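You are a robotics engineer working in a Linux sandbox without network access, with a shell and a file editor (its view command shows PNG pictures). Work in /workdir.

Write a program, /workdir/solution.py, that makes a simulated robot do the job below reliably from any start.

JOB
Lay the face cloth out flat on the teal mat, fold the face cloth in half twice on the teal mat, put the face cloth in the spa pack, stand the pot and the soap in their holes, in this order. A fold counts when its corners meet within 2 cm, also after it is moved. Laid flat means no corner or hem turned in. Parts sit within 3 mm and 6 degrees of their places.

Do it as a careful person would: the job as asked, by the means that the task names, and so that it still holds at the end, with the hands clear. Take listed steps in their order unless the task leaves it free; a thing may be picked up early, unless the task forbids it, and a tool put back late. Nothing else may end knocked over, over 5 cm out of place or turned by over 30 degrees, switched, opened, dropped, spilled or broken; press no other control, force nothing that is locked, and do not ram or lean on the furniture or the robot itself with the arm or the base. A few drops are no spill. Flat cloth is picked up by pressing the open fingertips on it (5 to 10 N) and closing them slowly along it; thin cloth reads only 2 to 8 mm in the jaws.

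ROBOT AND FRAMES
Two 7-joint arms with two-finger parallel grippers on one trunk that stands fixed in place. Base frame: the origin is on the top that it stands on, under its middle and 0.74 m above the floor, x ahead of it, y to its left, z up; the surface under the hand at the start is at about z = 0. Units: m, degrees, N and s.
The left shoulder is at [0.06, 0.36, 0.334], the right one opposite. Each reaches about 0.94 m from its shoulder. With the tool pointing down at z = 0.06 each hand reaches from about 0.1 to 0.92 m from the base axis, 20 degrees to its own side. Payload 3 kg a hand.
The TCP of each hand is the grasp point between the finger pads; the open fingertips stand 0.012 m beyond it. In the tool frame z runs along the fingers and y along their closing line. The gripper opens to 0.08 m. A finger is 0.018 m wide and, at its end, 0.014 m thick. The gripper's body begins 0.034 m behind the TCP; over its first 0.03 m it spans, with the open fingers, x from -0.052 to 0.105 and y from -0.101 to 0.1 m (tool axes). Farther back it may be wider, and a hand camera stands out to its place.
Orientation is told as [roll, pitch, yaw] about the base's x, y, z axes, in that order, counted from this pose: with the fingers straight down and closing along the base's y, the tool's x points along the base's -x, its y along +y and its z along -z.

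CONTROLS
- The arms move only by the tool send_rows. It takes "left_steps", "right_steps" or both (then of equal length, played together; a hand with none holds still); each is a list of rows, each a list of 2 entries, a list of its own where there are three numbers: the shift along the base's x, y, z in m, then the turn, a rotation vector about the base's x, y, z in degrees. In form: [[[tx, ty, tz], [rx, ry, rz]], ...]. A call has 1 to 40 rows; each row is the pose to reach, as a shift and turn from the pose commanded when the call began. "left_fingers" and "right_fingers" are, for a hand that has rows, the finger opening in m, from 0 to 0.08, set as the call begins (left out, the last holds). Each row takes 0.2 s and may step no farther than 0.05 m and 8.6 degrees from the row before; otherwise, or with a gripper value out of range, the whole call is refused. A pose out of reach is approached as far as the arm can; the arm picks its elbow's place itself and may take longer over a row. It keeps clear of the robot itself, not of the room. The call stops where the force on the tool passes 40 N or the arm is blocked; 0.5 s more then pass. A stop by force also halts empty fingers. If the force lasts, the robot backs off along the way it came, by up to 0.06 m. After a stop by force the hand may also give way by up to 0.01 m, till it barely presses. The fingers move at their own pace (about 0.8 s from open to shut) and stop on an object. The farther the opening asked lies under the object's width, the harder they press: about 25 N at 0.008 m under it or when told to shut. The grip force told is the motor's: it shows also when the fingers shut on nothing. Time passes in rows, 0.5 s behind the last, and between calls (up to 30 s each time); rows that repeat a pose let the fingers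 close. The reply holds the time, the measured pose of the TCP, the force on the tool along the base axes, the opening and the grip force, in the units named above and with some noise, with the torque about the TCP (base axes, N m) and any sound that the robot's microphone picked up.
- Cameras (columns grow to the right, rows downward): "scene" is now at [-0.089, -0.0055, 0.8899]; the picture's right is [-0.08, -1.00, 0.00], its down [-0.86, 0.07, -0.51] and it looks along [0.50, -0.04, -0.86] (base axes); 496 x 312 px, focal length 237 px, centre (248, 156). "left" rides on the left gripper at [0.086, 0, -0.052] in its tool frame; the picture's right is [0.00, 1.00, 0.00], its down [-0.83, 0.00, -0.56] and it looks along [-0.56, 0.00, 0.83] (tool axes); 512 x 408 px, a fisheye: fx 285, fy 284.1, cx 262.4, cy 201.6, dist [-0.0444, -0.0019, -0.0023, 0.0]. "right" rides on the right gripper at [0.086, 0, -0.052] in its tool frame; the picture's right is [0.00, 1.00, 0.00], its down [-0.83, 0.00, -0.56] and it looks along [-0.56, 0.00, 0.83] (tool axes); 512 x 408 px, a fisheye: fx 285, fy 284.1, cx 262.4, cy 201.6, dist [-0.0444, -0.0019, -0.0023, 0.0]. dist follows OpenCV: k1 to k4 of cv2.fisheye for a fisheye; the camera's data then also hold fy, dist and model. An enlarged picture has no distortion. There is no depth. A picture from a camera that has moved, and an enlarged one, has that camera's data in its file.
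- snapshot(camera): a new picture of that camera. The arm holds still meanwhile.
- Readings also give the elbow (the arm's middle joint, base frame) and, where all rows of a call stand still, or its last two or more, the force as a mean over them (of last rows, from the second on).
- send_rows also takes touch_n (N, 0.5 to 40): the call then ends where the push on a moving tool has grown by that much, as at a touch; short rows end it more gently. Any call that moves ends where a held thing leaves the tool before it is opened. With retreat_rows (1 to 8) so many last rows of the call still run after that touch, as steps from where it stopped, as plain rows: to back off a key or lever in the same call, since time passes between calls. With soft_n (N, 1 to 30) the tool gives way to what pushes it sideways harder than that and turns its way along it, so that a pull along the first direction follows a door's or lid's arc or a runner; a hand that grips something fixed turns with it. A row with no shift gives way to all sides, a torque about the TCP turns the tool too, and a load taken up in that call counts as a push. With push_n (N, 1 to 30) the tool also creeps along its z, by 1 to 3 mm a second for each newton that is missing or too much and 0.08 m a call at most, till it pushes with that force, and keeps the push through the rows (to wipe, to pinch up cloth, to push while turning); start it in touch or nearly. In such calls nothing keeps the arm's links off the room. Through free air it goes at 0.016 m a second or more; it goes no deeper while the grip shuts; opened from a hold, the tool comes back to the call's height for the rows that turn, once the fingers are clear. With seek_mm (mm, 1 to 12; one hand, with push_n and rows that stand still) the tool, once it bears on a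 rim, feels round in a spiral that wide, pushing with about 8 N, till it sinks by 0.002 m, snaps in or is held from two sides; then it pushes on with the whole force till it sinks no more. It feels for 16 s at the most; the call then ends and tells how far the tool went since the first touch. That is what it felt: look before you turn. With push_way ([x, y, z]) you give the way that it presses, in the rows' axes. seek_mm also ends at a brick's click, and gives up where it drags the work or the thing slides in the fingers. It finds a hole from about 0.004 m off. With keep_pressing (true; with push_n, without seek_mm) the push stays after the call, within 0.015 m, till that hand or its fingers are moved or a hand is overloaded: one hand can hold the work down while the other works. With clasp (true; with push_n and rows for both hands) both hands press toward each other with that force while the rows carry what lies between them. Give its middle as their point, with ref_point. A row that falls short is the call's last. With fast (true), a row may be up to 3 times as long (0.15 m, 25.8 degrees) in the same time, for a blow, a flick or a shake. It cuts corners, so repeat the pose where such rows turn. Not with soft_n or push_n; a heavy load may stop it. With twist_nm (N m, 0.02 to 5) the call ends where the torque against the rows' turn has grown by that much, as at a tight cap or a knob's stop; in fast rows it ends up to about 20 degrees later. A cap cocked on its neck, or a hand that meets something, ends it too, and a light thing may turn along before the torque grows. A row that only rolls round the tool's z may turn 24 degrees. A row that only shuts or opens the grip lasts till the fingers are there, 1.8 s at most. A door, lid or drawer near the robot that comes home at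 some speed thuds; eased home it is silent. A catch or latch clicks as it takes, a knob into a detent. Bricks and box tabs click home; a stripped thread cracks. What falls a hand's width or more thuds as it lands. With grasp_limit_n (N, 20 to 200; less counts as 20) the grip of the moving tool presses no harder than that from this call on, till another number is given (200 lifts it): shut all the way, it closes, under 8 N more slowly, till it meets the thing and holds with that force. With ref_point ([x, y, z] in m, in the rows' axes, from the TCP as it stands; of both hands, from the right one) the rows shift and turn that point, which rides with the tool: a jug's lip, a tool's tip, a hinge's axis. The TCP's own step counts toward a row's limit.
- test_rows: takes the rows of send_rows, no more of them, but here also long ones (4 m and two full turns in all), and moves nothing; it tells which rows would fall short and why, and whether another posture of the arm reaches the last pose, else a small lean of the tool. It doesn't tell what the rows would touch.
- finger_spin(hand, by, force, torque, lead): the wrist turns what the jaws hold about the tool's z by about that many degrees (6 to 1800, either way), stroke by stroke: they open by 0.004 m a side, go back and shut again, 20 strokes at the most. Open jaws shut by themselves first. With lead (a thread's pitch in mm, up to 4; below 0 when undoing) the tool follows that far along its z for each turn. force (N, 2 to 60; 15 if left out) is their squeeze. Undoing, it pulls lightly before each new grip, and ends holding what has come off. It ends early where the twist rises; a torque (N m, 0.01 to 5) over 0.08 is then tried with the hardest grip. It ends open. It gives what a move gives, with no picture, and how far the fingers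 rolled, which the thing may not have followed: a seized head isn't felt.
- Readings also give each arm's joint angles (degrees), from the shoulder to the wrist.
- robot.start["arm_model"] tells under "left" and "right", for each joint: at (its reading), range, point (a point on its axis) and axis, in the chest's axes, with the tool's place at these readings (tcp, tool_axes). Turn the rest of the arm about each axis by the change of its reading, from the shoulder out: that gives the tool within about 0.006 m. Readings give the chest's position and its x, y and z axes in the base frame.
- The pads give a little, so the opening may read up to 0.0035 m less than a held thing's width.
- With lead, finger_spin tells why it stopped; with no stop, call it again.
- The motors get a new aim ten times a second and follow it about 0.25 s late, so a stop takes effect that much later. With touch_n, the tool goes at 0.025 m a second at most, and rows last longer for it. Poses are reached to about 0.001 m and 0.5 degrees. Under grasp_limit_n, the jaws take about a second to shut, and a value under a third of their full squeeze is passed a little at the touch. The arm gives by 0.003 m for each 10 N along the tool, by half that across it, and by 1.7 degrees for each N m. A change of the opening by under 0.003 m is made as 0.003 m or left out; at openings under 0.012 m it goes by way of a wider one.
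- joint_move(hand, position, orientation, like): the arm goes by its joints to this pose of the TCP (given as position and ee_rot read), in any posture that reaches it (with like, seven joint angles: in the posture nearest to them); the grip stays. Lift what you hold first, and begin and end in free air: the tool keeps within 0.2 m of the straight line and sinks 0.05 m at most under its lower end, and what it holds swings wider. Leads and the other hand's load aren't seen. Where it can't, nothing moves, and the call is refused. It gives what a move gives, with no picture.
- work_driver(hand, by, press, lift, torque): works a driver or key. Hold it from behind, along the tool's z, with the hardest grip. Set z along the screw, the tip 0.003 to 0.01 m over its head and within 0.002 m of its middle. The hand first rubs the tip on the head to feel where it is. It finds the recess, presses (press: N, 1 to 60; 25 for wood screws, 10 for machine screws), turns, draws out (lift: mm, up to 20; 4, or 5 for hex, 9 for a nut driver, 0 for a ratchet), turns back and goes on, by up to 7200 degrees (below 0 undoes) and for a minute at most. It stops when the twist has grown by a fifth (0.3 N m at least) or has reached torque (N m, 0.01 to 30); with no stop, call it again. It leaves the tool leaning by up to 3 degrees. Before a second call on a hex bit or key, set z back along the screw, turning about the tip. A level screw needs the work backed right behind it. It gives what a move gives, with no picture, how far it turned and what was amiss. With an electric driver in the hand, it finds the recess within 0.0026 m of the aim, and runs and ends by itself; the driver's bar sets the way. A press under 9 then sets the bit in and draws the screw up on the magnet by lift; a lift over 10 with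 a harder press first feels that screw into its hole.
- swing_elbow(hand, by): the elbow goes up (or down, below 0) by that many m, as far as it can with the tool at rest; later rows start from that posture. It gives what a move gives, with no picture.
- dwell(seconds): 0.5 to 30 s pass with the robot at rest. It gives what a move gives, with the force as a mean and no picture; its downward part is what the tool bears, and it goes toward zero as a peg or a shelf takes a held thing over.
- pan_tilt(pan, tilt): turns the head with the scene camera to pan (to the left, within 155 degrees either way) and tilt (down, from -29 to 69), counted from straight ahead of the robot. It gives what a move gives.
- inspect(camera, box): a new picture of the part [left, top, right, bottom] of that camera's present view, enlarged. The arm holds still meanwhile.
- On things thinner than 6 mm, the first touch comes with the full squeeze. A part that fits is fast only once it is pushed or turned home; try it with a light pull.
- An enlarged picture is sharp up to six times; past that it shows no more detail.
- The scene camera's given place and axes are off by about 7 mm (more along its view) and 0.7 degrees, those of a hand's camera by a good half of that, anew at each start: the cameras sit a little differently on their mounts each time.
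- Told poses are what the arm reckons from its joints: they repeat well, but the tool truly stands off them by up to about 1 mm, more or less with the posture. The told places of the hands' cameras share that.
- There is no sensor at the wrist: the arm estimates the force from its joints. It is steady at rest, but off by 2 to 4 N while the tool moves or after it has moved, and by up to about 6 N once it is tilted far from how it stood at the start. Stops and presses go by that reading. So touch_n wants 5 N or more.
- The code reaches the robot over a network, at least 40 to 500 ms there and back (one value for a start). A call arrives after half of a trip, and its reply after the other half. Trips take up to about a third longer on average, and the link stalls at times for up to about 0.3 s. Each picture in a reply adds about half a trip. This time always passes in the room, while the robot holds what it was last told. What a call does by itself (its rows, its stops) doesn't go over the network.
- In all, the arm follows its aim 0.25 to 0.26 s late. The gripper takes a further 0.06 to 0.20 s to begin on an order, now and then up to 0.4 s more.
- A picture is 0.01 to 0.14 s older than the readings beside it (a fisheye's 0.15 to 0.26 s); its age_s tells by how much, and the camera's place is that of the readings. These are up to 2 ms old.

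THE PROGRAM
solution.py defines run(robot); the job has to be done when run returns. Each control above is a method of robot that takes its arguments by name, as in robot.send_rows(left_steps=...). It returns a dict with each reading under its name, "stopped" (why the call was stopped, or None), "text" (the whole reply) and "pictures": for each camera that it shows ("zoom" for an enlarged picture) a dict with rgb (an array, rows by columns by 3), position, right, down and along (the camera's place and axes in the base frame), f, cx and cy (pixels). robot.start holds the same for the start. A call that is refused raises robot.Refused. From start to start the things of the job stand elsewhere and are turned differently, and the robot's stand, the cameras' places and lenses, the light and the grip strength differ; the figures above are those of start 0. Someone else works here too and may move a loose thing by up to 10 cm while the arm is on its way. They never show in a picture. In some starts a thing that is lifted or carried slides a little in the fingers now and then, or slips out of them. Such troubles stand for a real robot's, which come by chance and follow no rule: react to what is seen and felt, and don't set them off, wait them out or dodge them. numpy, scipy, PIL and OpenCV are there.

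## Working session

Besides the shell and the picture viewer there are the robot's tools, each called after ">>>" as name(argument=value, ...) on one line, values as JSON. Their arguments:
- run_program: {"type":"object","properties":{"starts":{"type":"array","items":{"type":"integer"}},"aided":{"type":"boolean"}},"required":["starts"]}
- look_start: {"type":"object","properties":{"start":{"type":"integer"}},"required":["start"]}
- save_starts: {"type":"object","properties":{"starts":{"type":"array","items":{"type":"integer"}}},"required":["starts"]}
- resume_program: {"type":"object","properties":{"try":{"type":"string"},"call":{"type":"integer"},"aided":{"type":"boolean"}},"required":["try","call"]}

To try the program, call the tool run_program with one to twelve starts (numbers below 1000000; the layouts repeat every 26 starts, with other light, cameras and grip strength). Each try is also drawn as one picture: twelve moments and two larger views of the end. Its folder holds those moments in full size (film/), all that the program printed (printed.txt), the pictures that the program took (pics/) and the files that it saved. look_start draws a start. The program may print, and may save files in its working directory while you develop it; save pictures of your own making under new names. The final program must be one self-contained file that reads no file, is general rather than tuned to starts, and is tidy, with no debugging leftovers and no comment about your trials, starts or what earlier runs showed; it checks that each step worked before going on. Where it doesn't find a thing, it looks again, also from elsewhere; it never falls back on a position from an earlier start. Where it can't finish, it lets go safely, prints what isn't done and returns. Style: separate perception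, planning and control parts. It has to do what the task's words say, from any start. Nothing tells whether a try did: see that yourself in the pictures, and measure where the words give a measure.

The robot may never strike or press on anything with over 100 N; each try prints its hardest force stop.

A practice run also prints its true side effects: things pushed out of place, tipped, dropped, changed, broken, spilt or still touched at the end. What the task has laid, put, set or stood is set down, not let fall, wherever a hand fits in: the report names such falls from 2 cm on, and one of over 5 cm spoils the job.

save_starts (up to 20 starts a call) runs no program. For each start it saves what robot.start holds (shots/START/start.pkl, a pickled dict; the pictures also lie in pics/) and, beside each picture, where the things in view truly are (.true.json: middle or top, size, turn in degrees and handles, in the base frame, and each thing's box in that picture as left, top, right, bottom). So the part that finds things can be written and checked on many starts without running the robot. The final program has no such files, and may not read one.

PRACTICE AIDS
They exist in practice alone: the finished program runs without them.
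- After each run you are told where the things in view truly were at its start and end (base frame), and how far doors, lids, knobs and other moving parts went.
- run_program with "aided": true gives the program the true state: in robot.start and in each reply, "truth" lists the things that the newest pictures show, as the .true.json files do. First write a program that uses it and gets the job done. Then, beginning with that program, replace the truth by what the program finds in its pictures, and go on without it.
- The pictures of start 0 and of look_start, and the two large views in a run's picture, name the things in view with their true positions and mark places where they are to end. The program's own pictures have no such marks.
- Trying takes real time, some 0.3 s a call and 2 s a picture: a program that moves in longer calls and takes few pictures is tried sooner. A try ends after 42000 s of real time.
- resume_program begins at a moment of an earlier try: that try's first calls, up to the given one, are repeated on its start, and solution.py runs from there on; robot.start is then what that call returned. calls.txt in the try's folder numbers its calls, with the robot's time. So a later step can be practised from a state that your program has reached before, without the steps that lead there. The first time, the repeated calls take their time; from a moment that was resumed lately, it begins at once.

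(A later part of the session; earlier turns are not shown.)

```bash
cd /workdir; sed -n 1,47p src/p11.py | cut -c1-220; for n in 015 017 018; do echo "### $n"; for d in runs/${n}_start*; do grep -E "^RES" $d/log.txt | grep -vE "lay|flat|land" | cut -c5-130 | tr '\n' '|'; echo; done; done
```

```text
def run(robot):
    quiet()
    import time,os; st=int(os.getcwd().split('start')[-1])
    r=R(robot); S=robot.start
    my=thing(S,'teal mat','top')['top'][1]; P=thing(S,'spa pack'); pot=thing(S,'night cream pot'); soap=thing(S,'boxed soap'); cl_=thing(S,'face cloth')
    for box in ([110,80,270,200],[230,80,390,220]): robot.inspect(camera='scene',box=box)
    o=robot.test_rows(left_steps=[[[0,-0.1,0],[0,0,0]]]); print('TEST',{k:v for k,v in o.items() if k!='truth'})
    o=robot.test_rows(left_steps=[[[0,-0.1,0],[0,0,0]],[[0.3,-0.7,-0.1],[0,0,60]]]); print('TEST',{k:v for k,v in o.items() if k!='truth'})
    def both(): robot.snapshot(camera='left'); robot.snapshot(camera='right')
    via(r,{'left':[(0.56,my+0.15,0.27,0,15)],'right':[(0.56,my-0.15,0.27,0,15)]}); both()
    via(r,{'left':[(0.5,my+0.14,0.29,-90)],'right':[(0.5,my-0.14,0.29,90)]}); both()
    via(r,{'left':[(0.50,my+0.15,0.29,-170)],'right':[(0.50,my-0.15,0.29,170)]}); both()
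    tc=cl_['centre']
    via(r,{'left':[(0.5,my+0.25,0.29,-60)],'right':[(tc[0]+0.03,tc[1]+0.07,0.25,90,25)]}); robot.snapshot(camera='right')
    via(r,{'right':[(0.58,-0.48,0.28,20)]})
    pc=np.array(P['centre'][:2]); a=unit(P['yaw']); b=unit(P['yaw']+90)
    yaw=P['yaw']%180-90
    H={'pot':pc+a*0.103-b*0.050,'soap':pc+a*0.103+b*0.036}
    ic=pc+a*0.103
    def over(p,z,yaw,pitch=25):
        c=-unit(yaw)*(0.086*np.cos(np.radians(pitch))-0.052*np.sin(np.radians(pitch)))
        via(r,{'left':[(*(np.array(p[:2])-c),z,yaw,pitch)]}); return robot.snapshot(camera='left')
    over(pc,0.25,0); over(H['pot'],0.10,yaw); over(H['soap'],0.10,yaw)
    q=pc+a*0.103-b*0.087
    via(r,{'left':[(*q,0.08,yaw),(*q,0.05,yaw)]},fingers={'left':0.0}); via(r,{'left':[(*q,0.015,yaw)]},touch_n=5,step=0.004); r.show('RES insert top'); via(r,{'left':[(*q,0.1,yaw)]})
    for name,t,full in (('pot',pot,'night cream pot'),('soap',soap,'boxed soap')):
        via(r,{'left':[here(r,'left',0.05)]},fingers={'left':0.06})
        o=over(t['centre'],0.2,0); t=thing(o,full); p=np.array(t['centre'][:2])
        g=0 if name=='pot' else (t['yaw']+90+120)%180-120
        if name=='pot': g=(ang(np.array(soap['centre'][:2])-p)+120)%180-120
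        o=over(p,0.10,g); t=thing(o,full); p=np.array(t['centre'][:2]); print('TRUE',t)
        via(r,{'left':[(*p,0.07,g)]}); o=robot.snapshot(camera='left'); t=thing(o,full); p=np.array(t['centre'][:2])
        via(r,{'left':[(*p,0.05,g),(*p,0.031,g)]},step=0.01)
        r.move({'left':(None,None)},fingers={'left':0},grasp_limit_n=20,hold=2); r.show('RES grip')
        o=robot.snapshot(camera='left'); print('RES held',thing(o,full))
        h=H[name]
        via(r,{'left':[(*p,0.09,g),(*h,0.09,yaw),(*h,0.062,yaw)]}); o=robot.snapshot(camera='left'); print('RES above',thing(o,full))
        via(r,{'left':[(*h,0.033,yaw)]},touch_n=6,step=0.004); r.show('RES in')
        if r.pos('left')[2]>0.04:
            r.move({'left':(None,None)},hold=2,push_n=8,seek_mm=7); r.show('RES seek')
        o=robot.snapshot(camera='left')
        w=r.last['left_width']; r.move({'left':(None,None)},fingers={'left':w+0.010},hold=2); via(r,{'left':[here(r,'left',0.05)]},step=0.02)
        o=over(h,0.10,yaw); t=thing(o,full); P2=thing(o,'spa pack'); d=np.array(t['centre'][:2])-P2['centre'][:2]
        print('RES placed',t,'hole',round(d@a,4),round(d@b,4),P2['centre'],P['centre'])
    over(pc,0.25,0)
### 015
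first 0.08 0.82 0.022 [0.293 0.18  0.291 0.225]|fold1 0.035 0.045 0.55 0.032 [-0.01   0.003  0.002] [-0.017  0.004  0.   ]|fold2 0.06 0.035 25 0.3 0.036 ('rel', [[-5, -8], [-8, -10], [11, -9], [2, 26]], 'max', np.float64(0.038))|pack -0.005 0.07 0.28 0.045 ('rel', [[0, -6], [-7, -10], [7, -12], [2, 30]], 'max', np.float64(0.042)) off [0.003 0.028]|
first 0.095 0.83 0.036 [0.296 0.255 0.276 0.22 ]|fold1 0.035 0.028 0.54 0.018 [-0.007  0.007  0.003] [-0.01   0.006 -0.005]|fold2 0.06 0.035 25 0.29 0.039 ('rel', [[0, -3], [-6, -9], [8, -8], [-4, 21]], 'max', np.float64(0.031))|pack -0.005 0.05 0.28 0.039 ('rel', [[2, -6], [-2, -10], [19, 6], [-20, 10]], 'max', np.float64(0.039)) off [-0.003 -0.003]|
first 0.065 0.77 0.04 [0.299 0.198 0.29  0.23 ]|fold1 0.035 0.028 0.54 0.02 [-0.01   0.006  0.001] [-0.013  0.006  0.   ]|fold2 0.045 0.035 0 0.29 0.039 ('rel', [[-5, -6], [-6, -8], [10, -10], [1, 23]], 'max', np.float64(0.034))|pack -0.005 0.05 0.29 0.048 ('rel', [[-12, -19], [-3, 2], [21, 10], [-5, 6]], 'max', np.float64(0.044)) off [-0.001  0.004]|
first 0.08 0.77 0.04 [0.296 0.204 0.293 0.227]|fold1 0.045 0.028 0.54 0.019 [-0.009  0.004  0.   ] [-0.012  0.001 -0.003]|fold2 0.06 0.05 0 0.28 0.042 ('rel', [[-6, -13], [-6, -16], [14, -11], [-3, 40]], 'max', np.float64(0.056))|pack 0.01 0.05 0.28 0.042 ('rel', [[1, -10], [-8, -16], [12, -7], [-5, 34]], 'max', np.float64(0.05)) off [0.    0.014]|
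first 0.095 0.8 0.024 [0.299 0.169 0.287 0.222]|fold1 0.045 0.028 0.54 0.018 [-0.008  0.007 -0.002] [-0.013  0.006 -0.005]|fold2 0.06 0.05 0 0.31 0.038 ('rel', [[1, -8], [-13, -18], [10, -12], [1, 37]], 'max', np.float64(0.057))|pack 0.01 0.05 0.27 0.058 ('rel', [[-18, -10], [-1, 4], [26, 11], [-7, -6]], 'max', np.float64(0.049)) off [-0.003 -0.001]|
first 0.095 0.77 0.026 [0.297 0.145 0.295 0.197]|fold1 0.045 0.045 0.54 0.018 [-0.008  0.005 -0.001] [-0.01   0.006 -0.004]|fold2 0.06 0.05 25 0.29 0.04 ('rel', [[4, -5], [-6, -15], [13, -4], [-10, 23]], 'max', np.float64(0.038))|pack 0.01 0.065 0.26 0.054 ('rel', [[5, -9], [-7, -16], [13, 3], [-11, 24]], 'max', np.float64(0.04)) off [-0.004  0.028]|
first 0.065 0.93 0.016 [0.297 0.243 0.289 0.233]|fold1 0.045 0.028 0.54 0.018 [-0.007  0.005  0.   ] [-0.012  0.002  0.   ]|fold2 0.045 0.05 25 0.29 0.037 ('rel', [[-4, -6], [-5, -13], [13, -8], [-3, 26]], 'max', np.float64(0.039))|pack 0.01 0.05 0.29 0.038 ('rel', [[-2, -10], [-7, -9], [13, -3], [-5, 21]], 'max', np.float64(0.031)) off [-0.004  0.015]|
first 0.08 0.82 0.034 [0.299 0.164 0.286 0.214]|fold1 0.035 0.028 0.54 0.018 [-0.006  0.005  0.   ] [-0.015  0.002 -0.003]|fold2 0.06 0.035 0 0.3 0.04 ('rel', [[-3, -4], [-7, -14], [15, -11], [-5, 28]], 'max', np.float64(0.044))|pack -0.005 0.05 0.29 0.048 ('rel', [[-4, 3], [-10, -12], [10, -13], [4, 21]], 'max', np.float64(0.036)) off [-0.003  0.01 ]|
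first 0.095 0.73 0.033 [0.299 0.179 0.276 0.21 ]|fold1 0.035 0.045 0.55 0.018 [-0.015  0.006  0.002] [-0.011  0.006 -0.002]|fold2 0.06 0.035 0 0.3 0.038 ('rel', [[-1, -7], [-15, -10], [9, -13], [7, 30]], 'max', np.float64(0.046))|pack -0.005 0.07 0.3 0.05 ('rel', [[2, 1], [-7, -12], [16, -5], [-10, 16]], 'max', np.float64(0.033)) off [-0.003  0.031]|
first 0.065 0.82 0.03 [0.3   0.167 0.29  0.231]|fold1 0.035 0.045 0.56 0.021 [-0.008  0.004  0.001] [-0.02   0.007 -0.002]|fold2 0.045 0.035 0 0.29 0.034 ('rel', [[-1, -6], [-10, -8], [5, -14], [7, 28]], 'max', np.float64(0.042))|pack -0.005 0.07 0.29 0.035 ('rel', [[3, -5], [-5, -4], [9, -11], [-7, 19]], 'max', np.float64(0.034)) off [0.    0.021]|
first 0.065 0.85 0.038 [0.299 0.251 0.28  0.235]|fold1 0.045 0.045 0.56 0.021 [-0.007  0.005  0.003] [-0.019  0.005  0.   ]|fold2 0.045 0.05 0 0.3 0.039 ('rel', [[-3, -4], [-11, -12], [13, -13], [1, 30]], 'max', np.float64(0.046))|pack 0.01 0.065 0.26 0.053 ('rel', [[3, 19], [-6, 3], [16, 6], [-12, -26]], 'max', np.float64(0.047)) off [-0.004  0.024]|

### 017
first 0.065 0.71 0.043 [0.3   0.183 0.291 0.217]|f1 variant 3|fold1 0.54 0.018 [-6.  6.  1.] [-14.   5.   0.]|drag 0.021 [[-11.0, -2.0], [-12.0, -3.0], [-11.0, -3.0], [-11.0, -2.0]] [-6.  6.  1.] [-15.   5.   0.]|hang (0.055, 0.003, 0.05, 0.045) [[41, 30, -11], [31, -21, -269], [68, -57, -253], [41, 28, -2]]|half [-43.  29.   3.] F [ 9. 34.]|fold2 0.3 0.043 along [-1, 14, -15, 2] across [-7, -19, 24, 1] max 51|pack (0.07, 0.015, 0.05) 0.28 0.046 along [6, 4, -13, 3] across [-8, -23, 33, -1] max 58|off [ 1. 16.]|
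first 0.065 0.83 0.04 [0.296 0.163 0.287 0.226]|f1 variant 2|fold1 0.57 0.038 [-278.  -74.    0.] [ 20.  34. -35.]|hang (0.07, 0.012, 0.06, 0.055) [[-12, -8, -238], [-14, -7, -208], [5, -27, -186], [40, -14, -218]]|half [-22.  49.   0.] F [-53. -33.]|fold2 0.32 0.073 along [47, -4, -54, 12] across [-10, -32, -13, 56] max 101|pack (0.08, 0.012, 0.055) 0.42 0.059 along [-13, -72, -88, 174] across [-89, -41, 35, 94] max 280|off [   5. -112.]|
first 0.065 0.98 0.032 [0.297 0.3   0.298 0.254]|f1 variant 0|fold1 0.55 0.018 [-8.  8.  0.] [-14.   2.  -2.]|hang (0.05, -0.004, 0.06, 0.04) [[54, 15, -5], [37, -20, -286], [38, -56, -278], [66, 10, 2]]|half [-25.  20.   4.] F [-15.  40.]|fold2 0.27 0.049 along [3, 9, -12, 0] across [-9, -8, 17, 1] max 32|pack (0.07, 0.008, 0.06) 0.26 0.048 along [4, 4, -7, -1] across [-4, -10, 10, 6] max 22|off [-1. 22.]|
first 0.065 0.83 0.033 [0.299 0.188 0.285 0.219]|f1 variant 0|fold1 0.54 0.02 [-10.   6.  -1.] [-12.   4.   0.]|hang (0.055, 0.003, 0.075, 0.045) [[66, 29, -14], [58, 40, -266], [81, 16, -250], [71, 25, -11]]|half [-42.  36.  -2.] F [ 4. 30.]|fold2 0.29 0.045 along [4, 13, -23, 6] across [-13, -13, 29, -2] max 55|pack (0.07, 0.015, 0.05) 0.23 0.067 along [9, -14, -10, 14] across [-19, -4, 32, -9] max 54|off [-4. 15.]|
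first 0.065 0.76 0.045 [0.296 0.201 0.288 0.227]|f1 variant 1|fold1 0.56 0.019 [-9.  4.  0.] [-16.   4.   0.]|hang (0.055, 0.012, 0.075, 0.055) [[47, 41, -42], [57, 5, -258], [80, -10, -251], [62, 43, -34]]|half [-34.  20.   4.] F [-13.  26.]|fold2 0.27 0.051 along [-3, 8, -12, 5] across [-20, -7, 27, -1] max 47|pack (0.08, 0.012, 0.055) 0.25 0.059 along [2, 11, -24, 10] across [-18, -9, 30, -3] max 55|off [-3. 22.]|
first 0.065 0.82 0.022 [0.3   0.162 0.292 0.224]|f1 variant 1|fold1 0.56 0.021 [-12.   4.  -2.] [-20.   5.   0.]|hang (0.065, 0.003, 0.05, 0.045) [[39, 26, -16], [57, 38, -254], [68, -13, -249], [39, 38, -4]]|half [-17.  48.   7.] F [15. 10.]|fold2 0.28 0.048 along [-17, 29, -21, 8] across [-5, -8, 10, 1] max 53|pack (0.07, 0.008, 0.06) 0.53 0.053 along [143, -144, -142, 143] across [10, -26, 4, 13] max 288|off [  0. -52.]|
first 0.065 0.93 0.019 [0.297 0.25  0.29  0.232]|f1 variant 1|fold1 0.56 0.018 [-9.  5.  3.] [-17.   5.   0.]|hang (0.06, -0.004, 0.06, 0.045) [[31, 33, -6], [47, 17, -269], [56, -28, -265], [44, 39, -10]]|half [-33.  28.  -2.] F [ 7. 31.]|fold2 0.29 0.034 along [8, 9, -20, 4] across [-9, -14, 19, 2] max 43|pack (0.07, 0.015, 0.05) 0.25 0.054 along [7, -11, -3, 7] across [-3, -14, 11, 8] max 28|off [1. 9.]|
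first 0.065 0.75 0.045 [0.299 0.197 0.291 0.225]|f1 variant 0|fold1 0.54 0.021 [-14.   4.   1.] [-16.   2.  -4.]|hang (0.055, 0.012, 0.05, 0.055) [[45, 19, -36], [44, -32, -252], [78, -51, -238], [51, 23, -32]]|half [-42.  38.   1.] F [20. 14.]|fold2 0.3 0.05 along [-16, 32, -5, -10] across [-5, -22, 21, 7] max 56|pack (0.08, 0.012, 0.055) 0.48 0.055 along [160, -114, -108, 60] across [8, -17, 10, 0] max 275|off [  1. -44.]|
first 0.065 0.84 0.035 [0.3   0.166 0.28  0.227]|f1 variant 2|fold1 0.52 0.019 [25. -1.  1.] [ 8.  2. -5.]|hang (0.05, 0.003, 0.035, 0.045) [[46, 16, -7], [44, 21, -282], [54, -21, -260], [20, 11, -19]]|half [-32.  42.  -1.] F [24. 45.]|fold2 0.29 0.043 along [-9, 23, -19, 4] across [14, -15, 17, -18] max 52|pack (0.07, 0.015, 0.05) 0.53 0.052 along [125, -146, -136, 157] across [42, -48, -10, 17] max 309|off [-17. -61.]|
first 0.065 0.82 0.029 [0.295 0.168 0.29  0.229]|f1 variant 3|fold1 0.54 0.019 [-11.   4.   1.] [-15.   4.  -3.]|drag 0.017 [[-10.0, -2.0], [-10.0, -2.0], [-10.0, -2.0], [-10.0, -2.0]] [-11.   4.   2.] [-15.   4.  -3.]|hang (0.048, 0.008, 0.06, 0.045) [[55, 23, -17], [49, -12, -269], [65, -61, -254], [60, 19, -13]]|half [-12.  42.   0.] F [-8. -5.]|fold2 0.32 0.042 along [-4, 19, -22, 6] across [-6, 0, 11, -4] max 42|pack (0.07, 0.008, 0.06) 0.26 0.054 along [4, 32, -50, 13] across [9, 15, -40, 14] max 98|off [ -3. -14.]|
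first 0.065 0.78 0.044 [0.298 0.203 0.293 0.232]|f1 variant 2|fold1 0.53 0.032 [23.  6. -2.] [22.  7. -4.]|hang (0.065, 0.003, 0.075, 0.055) [[72, 38, -14], [63, -19, -272], [79, -44, -244], [49, 36, -6]]|half [-32.  50.  -1.] F [ 2. 31.]|fold2 0.28 0.033 along [-2, 19, -31, 14] across [10, -14, 18, -13] max 59|pack (0.07, 0.008, 0.06) 0.53 0.055 along [138, -153, -127, 143] across [6, 2, 37, -46] max 300|off [ -1. -48.]|
first 0.065 0.84 0.046 [0.298 0.208 0.287 0.227]|f1 variant 3|fold1 0.54 0.018 [-9.  4.  2.] [-15.   3.   0.]|drag 0.019 [[-11.0, -3.0], [-11.0, -2.0], [-11.0, -2.0], [-10.0, -3.0]] [-10.   4.   1.] [-15.   3.   0.]|hang (0.06, 0.01, 0.035, 0.055) [[33, 18, -38], [22, -17, -256], [65, -32, -244], [34, 22, -29]]|half [-15.  48.   0.] F [ 9. -8.]|fold2 0.33 0.045 along [-22, 38, -10, -8] across [-3, -6, 8, 1] max 60|pack (0.08, 0.012, 0.055) 0.52 0.045 along [130, -132, -136, 138] across [22, -49, -4, 32] max 281|off [ -22. -100.]|
### 018
first 0.065 0.82 0.035 [0.297 0.187 0.286 0.22 ]|fold1 45 0.52 0.017 [-2.  8. -3.] [-10.   7.  -1.]|held (0.042, 0.003, 0.045, 12) along [156, -72, -80, -5] across [36, -13, -3, -21] max 239|fold2 0.39 0.041 along [172, -56, -64, -52] across [38, -12, -2, -24] max 239 [ 3  3  4 21]|pack (0.07, -0.004, 12) 0.32 0.06 along [123, -42, -47, -34] across [20, -16, 2, -8] max 170 [22  7  7 52]|off [-2. 13.]|
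first 0.065 0.82 0.038 [0.296 0.161 0.287 0.229]|fold1 65 0.53 0.02 [-8.  4.  1.] [-15.   4.   0.]|held (0.045, 0.01, 0.055, 12) along [151, -148, -151, 147] across [-15, 3, 18, -5] max 303|fold2 0.53 0.021 along [152, -147, -151, 147] across [-5, -6, 9, 2] max 303 [6 3 3 6]|pack (0.075, 0.015, 16) 0.5 0.044 along [152, -147, -152, 146] across [6, -18, -3, 15] max 305 [7 3 3 6]|off [ -60. -352.]|
first 0.065 0.91 0.046 [0.297 0.24  0.288 0.228]|fold1 85 0.53 0.018 [-5.  4. -2.] [-17.   1.   0.]|held (0.045, 0.01, 0.03, 8) along [152, -150, -151, 148] across [-1, -10, 7, 4] max 303|fold2 0.54 0.018 along [152, -150, -151, 148] across [-1, -10, 7, 4] max 303 [5 3 3 7]|pack (0.07, 0.012, 12) 0.54 0.018 along [152, -150, -151, 148] across [-1, -10, 7, 4] max 303 [5 3 3 7]|off [ -75. -296.]|
first 0.065 0.86 0.034 [0.298 0.223 0.295 0.228]|fold1 45 0.54 0.018 [-9.  7.  1.] [-12.   4.   0.]|held (0.042, 0.003, 0.025, 8) along [182, -77, -81, -24] across [18, -9, 2, -12] max 263|fold2 0.4 0.044 along [195, -66, -70, -58] across [19, -7, 4, -14] max 265 [12  3  3 33]|swept 0.4 0.033 along [177, -59, -63, -56] across [31, -11, 0, -21] max 241 [ 4  3  3 26]|pack (0.07, 0.012, 12) 0.31 0.069 along [140, -48, -55, -38] across [28, -23, -4, -2] max 197 [49  7  7 43]|off [-2. 20.]|
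first 0.065 0.76 0.044 [0.297 0.198 0.289 0.224]|fold1 65 0.52 0.017 [ 4.  5. -4.] [ 2.  4. -5.]|held (0.05, 0.003, 0.025, 12) along [36, -31, -35, 31] across [-4, 10, 9, -15] max 72|fold2 0.27 0.049 along [-1, 9, 5, -12] across [-3, 8, 7, -10] max 27 [24  3  8 16]|swept 0.27 0.046 along [-2, 9, 5, -12] across [-3, 7, 6, -11] max 27 [22  3  7 13]|swept 0.26 0.047 along [-3, 11, 7, -15] across [-3, 5, 4, -8] max 28 [22  3  7 13]|pack (0.08, 0.006, 12) 0.25 0.057 along [4, 7, 1, -11] across [-1, 4, 8, -12] max 24 [20  7 11  9]|off [-3. -7.]|
first 0.065 0.84 0.035 [0.3   0.193 0.28  0.224]|fold1 85 0.53 0.017 [-2.  5. -5.] [-8.  3. -4.]|held (0.045, -0.002, 0.045, 8) along [32, -30, -33, 31] across [-9, 5, 13, -10] max 68|fold2 0.28 0.045 along [4, 6, 3, -11] across [-3, -1, 8, -5] max 19 [23  3  7 19]|swept 0.28 0.045 along [4, 6, 3, -11] across [-3, -1, 8, -5] max 19 [23  3  7 19]|swept 0.28 0.038 along [4, 6, 3, -11] across [-3, -1, 8, -5] max 19 [23  3  7 19]|pack (0.08, 0.006, 12) 0.24 0.052 along [-3, 8, 4, -8] across [-2, 0, 9, -7] max 20 [37  7 12 12]|off [ 5. -3.]|
first 0.065 0.82 0.039 [0.298 0.216 0.284 0.263]|fold1 45 0.54 0.018 [-5. 10. -9.] [-5.  8. -5.]|held (0.036, 0.003, 0.03, 12) along [154, -145, -153, 145] across [4, -9, -5, 9] max 307|fold2 0.53 0.019 along [153, -143, -152, 142] across [21, -24, -21, 25] max 307 [ 8  3  8 18]|pack (0.08, 0.006, 12) 0.51 0.026 along [152, -142, -150, 140] across [27, -28, -25, 27] max 306 [ 8  3  8 18]|off [ -59. -266.]|
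first 0.065 0.79 0.029 [0.299 0.175 0.291 0.237]|fold1 65 0.54 0.017 [-11.   3.   0.] [-12.   3.  -5.]|held (0.05, 0.003, 0.045, 8) along [34, -32, -35, 32] across [-6, -1, 11, -2] max 71|fold2 0.29 0.044 along [3, 8, 5, -15] across [-7, -1, 11, -2] max 23 [20  3  7 15]|swept 0.29 0.044 along [3, 8, 5, -15] across [-7, -1, 11, -2] max 23 [20  3  7 15]|swept 0.29 0.042 along [3, 8, 5, -15] across [-6, -1, 11, -2] max 23 [20  3  7 15]|pack (0.07, 0.012, 12) 0.29 0.036 along [5, 13, -4, -15] across [-5, 7, 8, -9] max 32 [21  7  7 10]|off [5. 0.]|
first 0.065 0.84 0.035 [0.3   0.179 0.282 0.222]|fold1 45 0.54 0.017 [-5. 11.  1.] [-2. 10. -5.]|held (0.042, 0.003, 0.07, 8) along [85, -52, -62, 28] across [41, -6, -4, -30] max 153|fold2 0.35 0.04 along [106, -30, -41, -34] across [42, -8, -6, -27] max 156 [ 3  3  8 20]|pack (0.075, 0.015, 16) 0.29 0.071 along [68, -3, -18, -47] across [52, -8, -6, -38] max 146 [44  7  7 22]|off [3. 9.]|
first 0.065 0.71 0.031 [0.241 0.085 0.265 0.223]|
first 0.065 0.87 0.043 [0.296 0.256 0.289 0.223]|
first 0.065 0.82 0.046 [0.3   0.191 0.277 0.22 ]|fold1 65 0.53 0.017 [-5.  4. -3.] [-10.   3.  -2.]|held (0.05, -0.002, 0.07, 12) along [42, -39, -42, 39] across [-13, 4, 14, -5] max 88|fold2 0.28 0.04 along [5, 5, 2, -11] across [-4, -3, 7, -2] max 16 [22  3  6 17]|pack (0.07, -0.004, 12) 0.27 0.04 along [3, 13, -6, -11] across [-1, 7, 1, -6] max 27 [35  7  7 28]|off [  3. -15.]|
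```

```bash
cd /workdir; for d in runs/016_start*; do grep -E "^RES" $d/log.txt | grep -vE "first|flat" | sed "s/np.float64//; s/'rel', //; s/'max', //" | cut -c5-120; echo; done | head -130
```

```text
lay 1.0 0.008 [0.299 0.299 0.3   0.292]
fold1 0.54 0.018 [-5.  7.  2.] [-11.   3.   0.]
hang (0.03, 0.04, 0) [ 8.  4. 38. 27.] along [138, -125, -22, 10] across [1, -3, 18, -18] max 263
 lay -1 0 along [110, -132, -1, 24] across [6, 0, 15, -20] max 242
 lay -1 40 along [96, -128, 5, 26] across [12, -8, 16, -19] max 224
 lay 1 40 along [116, -129, 8, 6] across [15, -41, 33, -8] max 251
 lay 1 0 along [122, -123, -2, 4] across [14, -42, 34, -7] max 251
packet ('spine', -0.004, 0.065, 12, 1) 0.31 0.055 along [119, -116, -7, 5] across [17, -41, 32, -8] max 242
packet  0.3 0.049 along [115, -114, -5, 4] across [30, -34, 21, -17] max 237
packet  0.27 0.054 along [103, -89, -11, -4] across [34, -52, 29, -11] max 210
packet  0.28 0.049 along [106, -89, -10, -7] across [29, -45, 28, -13] max 208


lay 1.0 0.008 [0.296 0.297 0.302 0.3  ]
fold1 0.54 0.019 [-13.  11.   3.] [-12.   8.   0.]
hang (0.015, 0.045, 0) [19. 25. 38. 33.] along [9, -10, -14, 16] across [-7, -4, 20, -7] max 40
 lay -1 0 along [14, 1, -22, 9] across [-2, -7, 19, -9] max 41
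 lay -1 40 along [14, 3, -23, 8] across [0, -8, 20, -12] max 44
 lay 1 40 along [-8, -10, 3, 14] across [2, -3, 14, -11] max 27
 lay 1 0 along [-11, -11, -2, 23] across [-3, -6, 14, -6] max 34
packet ('open', 0.015, 0.07, 0, 0) 0.29 0.039 along [-12, -11, -2, 23] across [-3, -6, 15, -5] max 35
packet  0.3 0.039 along [-13, -13, 0, 25] across [-6, -8, 18, -6] max 38
packet  0.3 0.036 along [-14, -13, 1, 27] across [-5, -6, 17, -6] max 41
packet  0.3 0.035 along [-16, -16, 3, 27] across [-6, -6, 17, -5] max 43

lay 1.0 0.008 [0.298 0.295 0.299 0.3  ]
fold1 0.53 0.024 [-8. 12.  1.] [-7.  8. -5.]
hang (-0.03, 0.04, 0) [5. 3. 9. 3.] along [55, -76, -21, 41] across [-46, 24, 27, -6] max 148
 lay -1 0 along [43, -50, -11, 17] across [-70, 33, 24, 14] max 138
 lay -1 40 along [40, -45, -13, 18] across [-76, 27, 28, 19] max 133
 lay 1 40 along [1, -40, 10, 29] across [-74, -19, 49, 44] max 123
 lay 1 0 along [-14, -22, 10, 25] across [-52, -44, 45, 51] max 110
packet ('corner', -0.004, 0.06, 12, 0) 0.32 0.051 along [-13, -20, 8, 25] across [-50, -47, 46, 52] max 108
packet  0.34 0.045 along [-12, -17, 15, 13] across [-77, -72, 99, 50] max 178
packet  0.41 0.044 along [-9, -16, 30, -6] across [-84, -68, 115, 38] max 202
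packet  0.41 0.039 along [-5, -11, 22, -7] across [-85, -71, 121, 35] max 207

lay 1.0 0.008 [0.298 0.3   0.3   0.294]
fold1 0.54 0.018 [-9.  7.  4.] [-10.   3.  -3.]
hang (0, 0.04, 0) [11. 13. 31. 25.] along [22, -9, -38, 24] across [-1, -4, 7, -3] max 62
 lay -1 0 along [16, 8, -40, 15] across [-2, -6, 22, -13] max 65
 lay -1 40 along [20, 14, -42, 9] across [-3, -11, 29, -16] max 69
 lay 1 40 along [18, 7, -13, -12] across [-12, -19, 11, 18] max 42
 lay 1 0 along [12, 1, -4, -8] across [-23, -26, 20, 29] max 55
packet ('spine', -0.004, 0.05, 12, 0) 0.28 0.046 along [11, 0, -4, -7] across [-22, -25, 15, 32] max 57
packet  0.27 0.046 along [4, -19, -10, 23] across [-22, -30, 27, 26] max 70
packet  0.32 0.051 along [7, -20, 8, 6] across [-37, -78, 86, 30] max 166
packet  0.32 0.053 along [33, -38, 10, -7] across [-48, -85, 97, 36] max 188

lay 1.0 0.01 [0.295 0.298 0.301 0.297]
fold1 0.54 0.018 [-6. 10.  2.] [-6. 10. -3.]
hang (0, 0.04, 1) [ 8.  4.  8. 36.] along [90, -106, -12, 27] across [-72, -23, 42, 52] max 202
 lay -1 0 along [86, -88, 4, -2] across [-82, -16, 43, 54] max 186
 lay -1 40 along [85, -75, 2, -12] across [-74, -34, 48, 60] max 165
 lay 1 40 along [71, -83, -15, 28] across [-74, -58, 61, 69] max 168
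 lay 1 0 along [90, -88, -14, 14] across [-76, -56, 61, 70] max 179
packet ('spine', -0.004, 0.065, 12, 0) 0.33 0.041 along [88, -86, -15, 13] across [-77, -57, 62, 71] max 175
packet  0.36 0.034 along [-41, -44, 30, 55] across [-64, -59, 65, 58] max 155
packet  0.35 0.034 along [-21, -34, 13, 40] across [-72, -55, 72, 55] max 147
packet  0.35 0.035 along [-18, -38, 10, 46] across [-73, -63, 68, 67] max 154

lay 1.0 0.008 [0.29  0.3   0.3   0.295]
fold1 0.54 0.018 [-6.  8. -3.] [-13.   6.   0.]
hang (0.03, 0.05, -1) [27. 31. 40. 44.] along [11, -7, -29, 24] across [3, -10, 6, 2] max 53
 lay -1 0 along [11, 4, -16, 1] across [-1, -14, 16, 1] max 36
 lay -1 40 along [13, 6, -16, -3] across [0, -14, 13, 0] max 34
 lay 1 40 along [-10, -18, 4, 25] across [6, -8, 16, -15] max 43
 lay 1 0 along [-18, -22, 6, 32] across [8, -6, 20, -21] max 57
packet ('spine', 0.02, 0.08, 0, 0) 0.31 0.036 along [-18, -22, 7, 34] across [6, -8, 21, -20] max 58
packet  0.3 0.04 along [-15, -19, 12, 22] across [7, -5, 22, -22] max 47
packet  0.28 0.039 along [-15, -16, 17, 13] across [7, -3, 22, -25] max 47
packet  0.25 0.045 along [-19, -12, 27, 4] across [6, 0, 21, -26] max 52


lay 1.0 0.008 [0.295 0.301 0.3   0.296]
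fold1 0.54 0.017 [-6.  6. -3.] [-10.   3.  -3.]
hang (0, 0.032, 0) [ 9.  3.  9. 10.] along [110, -123, -12, 26] across [-25, -40, 67, -4] max 233
 lay -1 0 along [80, -67, -30, 19] across [-71, -27, 115, -16] max 216
 lay -1 40 along [81, -66, -42, 26] across [-75, -31, 117, -11] max 228
 lay 1 40 along [74, -75, 4, -4] across [-14, -71, 91, -4] max 180
 lay 1 0 along [78, -70, -8, 1] across [-2, -78, 83, -4] max 172
packet ('bow', 0.0, 0.075, 0, 0) 0.27 0.055 along [73, -65, -13, 4] across [-1, -85, 89, -2] max 181
packet  0.25 0.06 along [-35, -64, 41, 59] across [7, -27, 30, -9] max 124
packet  0.28 0.048 along [-52, -68, 75, 44] across [8, -17, 30, -20] max 150
packet  0.28 0.067 along [-47, -51, 61, 38] across [23, -32, 20, -12] max 123

lay 1.0 0.008 [0.296 0.297 0.301 0.298]
fold1 0.54 0.018 [-6.  9.  1.] [-3.  9. -5.]
hang (0.03, 0.05, 1) [21. 26. 38. 36.] along [8, -8, -20, 20] across [-3, -6, 15, -7] max 45
 lay -1 0 along [16, 3, -22, 4] across [-3, -13, 16, -1] max 41
 lay -1 40 along [11, 3, -19, 5] across [1, -9, 22, -14] max 43
 lay 1 40 along [-8, -12, 5, 16] across [4, -6, 19, -16] max 36
 lay 1 0 along [-9, -13, -5, 26] across [6, -2, 20, -24] max 53
packet ('spine', -0.004, 0.04, 15, 0) 0.29 0.036 along [-9, -13, -6, 27] across [5, -2, 20, -22] max 53
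packet  0.29 0.047 along [-6, -7, -4, 16] across [1, -4, 26, -23] max 52
packet  0.3 0.042 along [-6, -9, -6, 19] across [-2, -10, 25, -14] max 46
packet  0.3 0.036 along [-8, -12, -5, 23] across [-2, -19, 19, 0] max 39

lay 1.0 0.008 [0.298 0.299 0.3   0.294]
fold1 0.54 0.018 [-7.  6.  2.] [-11.   4.  -4.]
hang (0.055, 0.04, 0) [ 9.  3. 34. 34.] along [114, -150, 14, 21] across [0, -2, 1, 0] max 264
 lay -1 0 along [63, -129, 32, 35] across [-12, 61, -25, -25] max 205
 lay -1 40 along [35, -77, 19, 22] across [-12, 74, -32, -28] max 143
 lay 1 40 along [50, -14, -22, -14] across [-70, 90, -14, -6] max 172
 lay 1 0 along [58, -18, -36, -3] across [-66, 90, -11, -13] max 173
packet ('crease', -0.004, 0.05, 12, 0) 0.29 0.047 along [59, -11, -30, -19] across [-68, 90, -11, -11] max 172
packet  0.39 0.049 along [72, -74, 1, 2] across [-74, 80, -3, -3] max 212
packet  0.33 0.047 along [62, -94, 21, 10] across [-60, 32, 4, 24] max 181
packet  0.29 0.048 along [54, -84, 27, 3] across [-54, 30, -4, 28] max 161

lay 1.0 0.008 [0.294 0.3   0.3   0.293]
fold1 0.54 0.018 [-9. 17.  3.] [11. 14.  0.]
hang (0, 0.04, -1) [13. 21. 21. 36.] along [13, -13, -20, 19] across [-6, 0, 6, -2] max 39
 lay -1 0 along [12, 1, -12, 0] across [-7, -4, 9, 0] max 28
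 lay -1 40 along [13, 3, -14, -1] across [-6, -4, 10, -1] max 31
 lay 1 40 along [-12, -18, -25, 53] across [2, 3, 7, -12] max 80
 lay 1 0 along [-24, -24, -28, 76] across [4, 6, 12, -22] max 109
packet ('spine', -0.004, 0.05, 12, 1) 0.3 0.037 along [-25, -25, -29, 78] across [4, 6, 11, -21] max 111
packet  0.29 0.038 along [-25, -27, -20, 73] across [6, -3, 16, -20] max 101
packet  0.28 0.039 along [-14, -16, -8, 37] across [0, -11, 9, 3] max 54
packet  0.28 0.049 along [-8, -12, -14, 33] across [3, -9, 7, -3] max 48
```

```bash
cd /workdir; ls; ls src src/parts tools; wc -l src/parts/*.py; ls runs | tail -30
```

```text
__pycache__
lab
pics
runs
shots
solution.py
src
start0
tools
view
src:
common.py
first.py
p1.py
p10.py
p11.py
p2.py
p3.py
p4.py
p5.py
p6.py
p7.py
p8.py
p9.py
parts
parts21
probe_base.py
x21.py
x22.py

src/parts:
a_head.py
b_see.py
c_cloth.py
d_plan.py
e_arms.py
f_job.py
z_dev.py

tools:
build.sh
dry.py
folds.py
geo.py
last.sh
looks.py
mont.py
off.py
oldset.py
plans.py
res.sh
stacks.py
  145 src/parts/a_head.py
  316 src/parts/b_see.py
  145 src/parts/c_cloth.py
  267 src/parts/d_plan.py
  310 src/parts/e_arms.py
  399 src/parts/f_job.py
   98 src/parts/z_dev.py
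 1680 total
019_start5
019_start6
019_start7
019_start8
019_start9
020_start25
021_start0
021_start1
021_start10
021_start12
021_start2
021_start3
021_start4
021_start5
021_start6
021_start7
021_start8
021_start9
022_start0
022_start1
022_start10
022_start12
022_start2
022_start3
022_start4
022_start5
022_start6
022_start7
022_start8
022_start9
```

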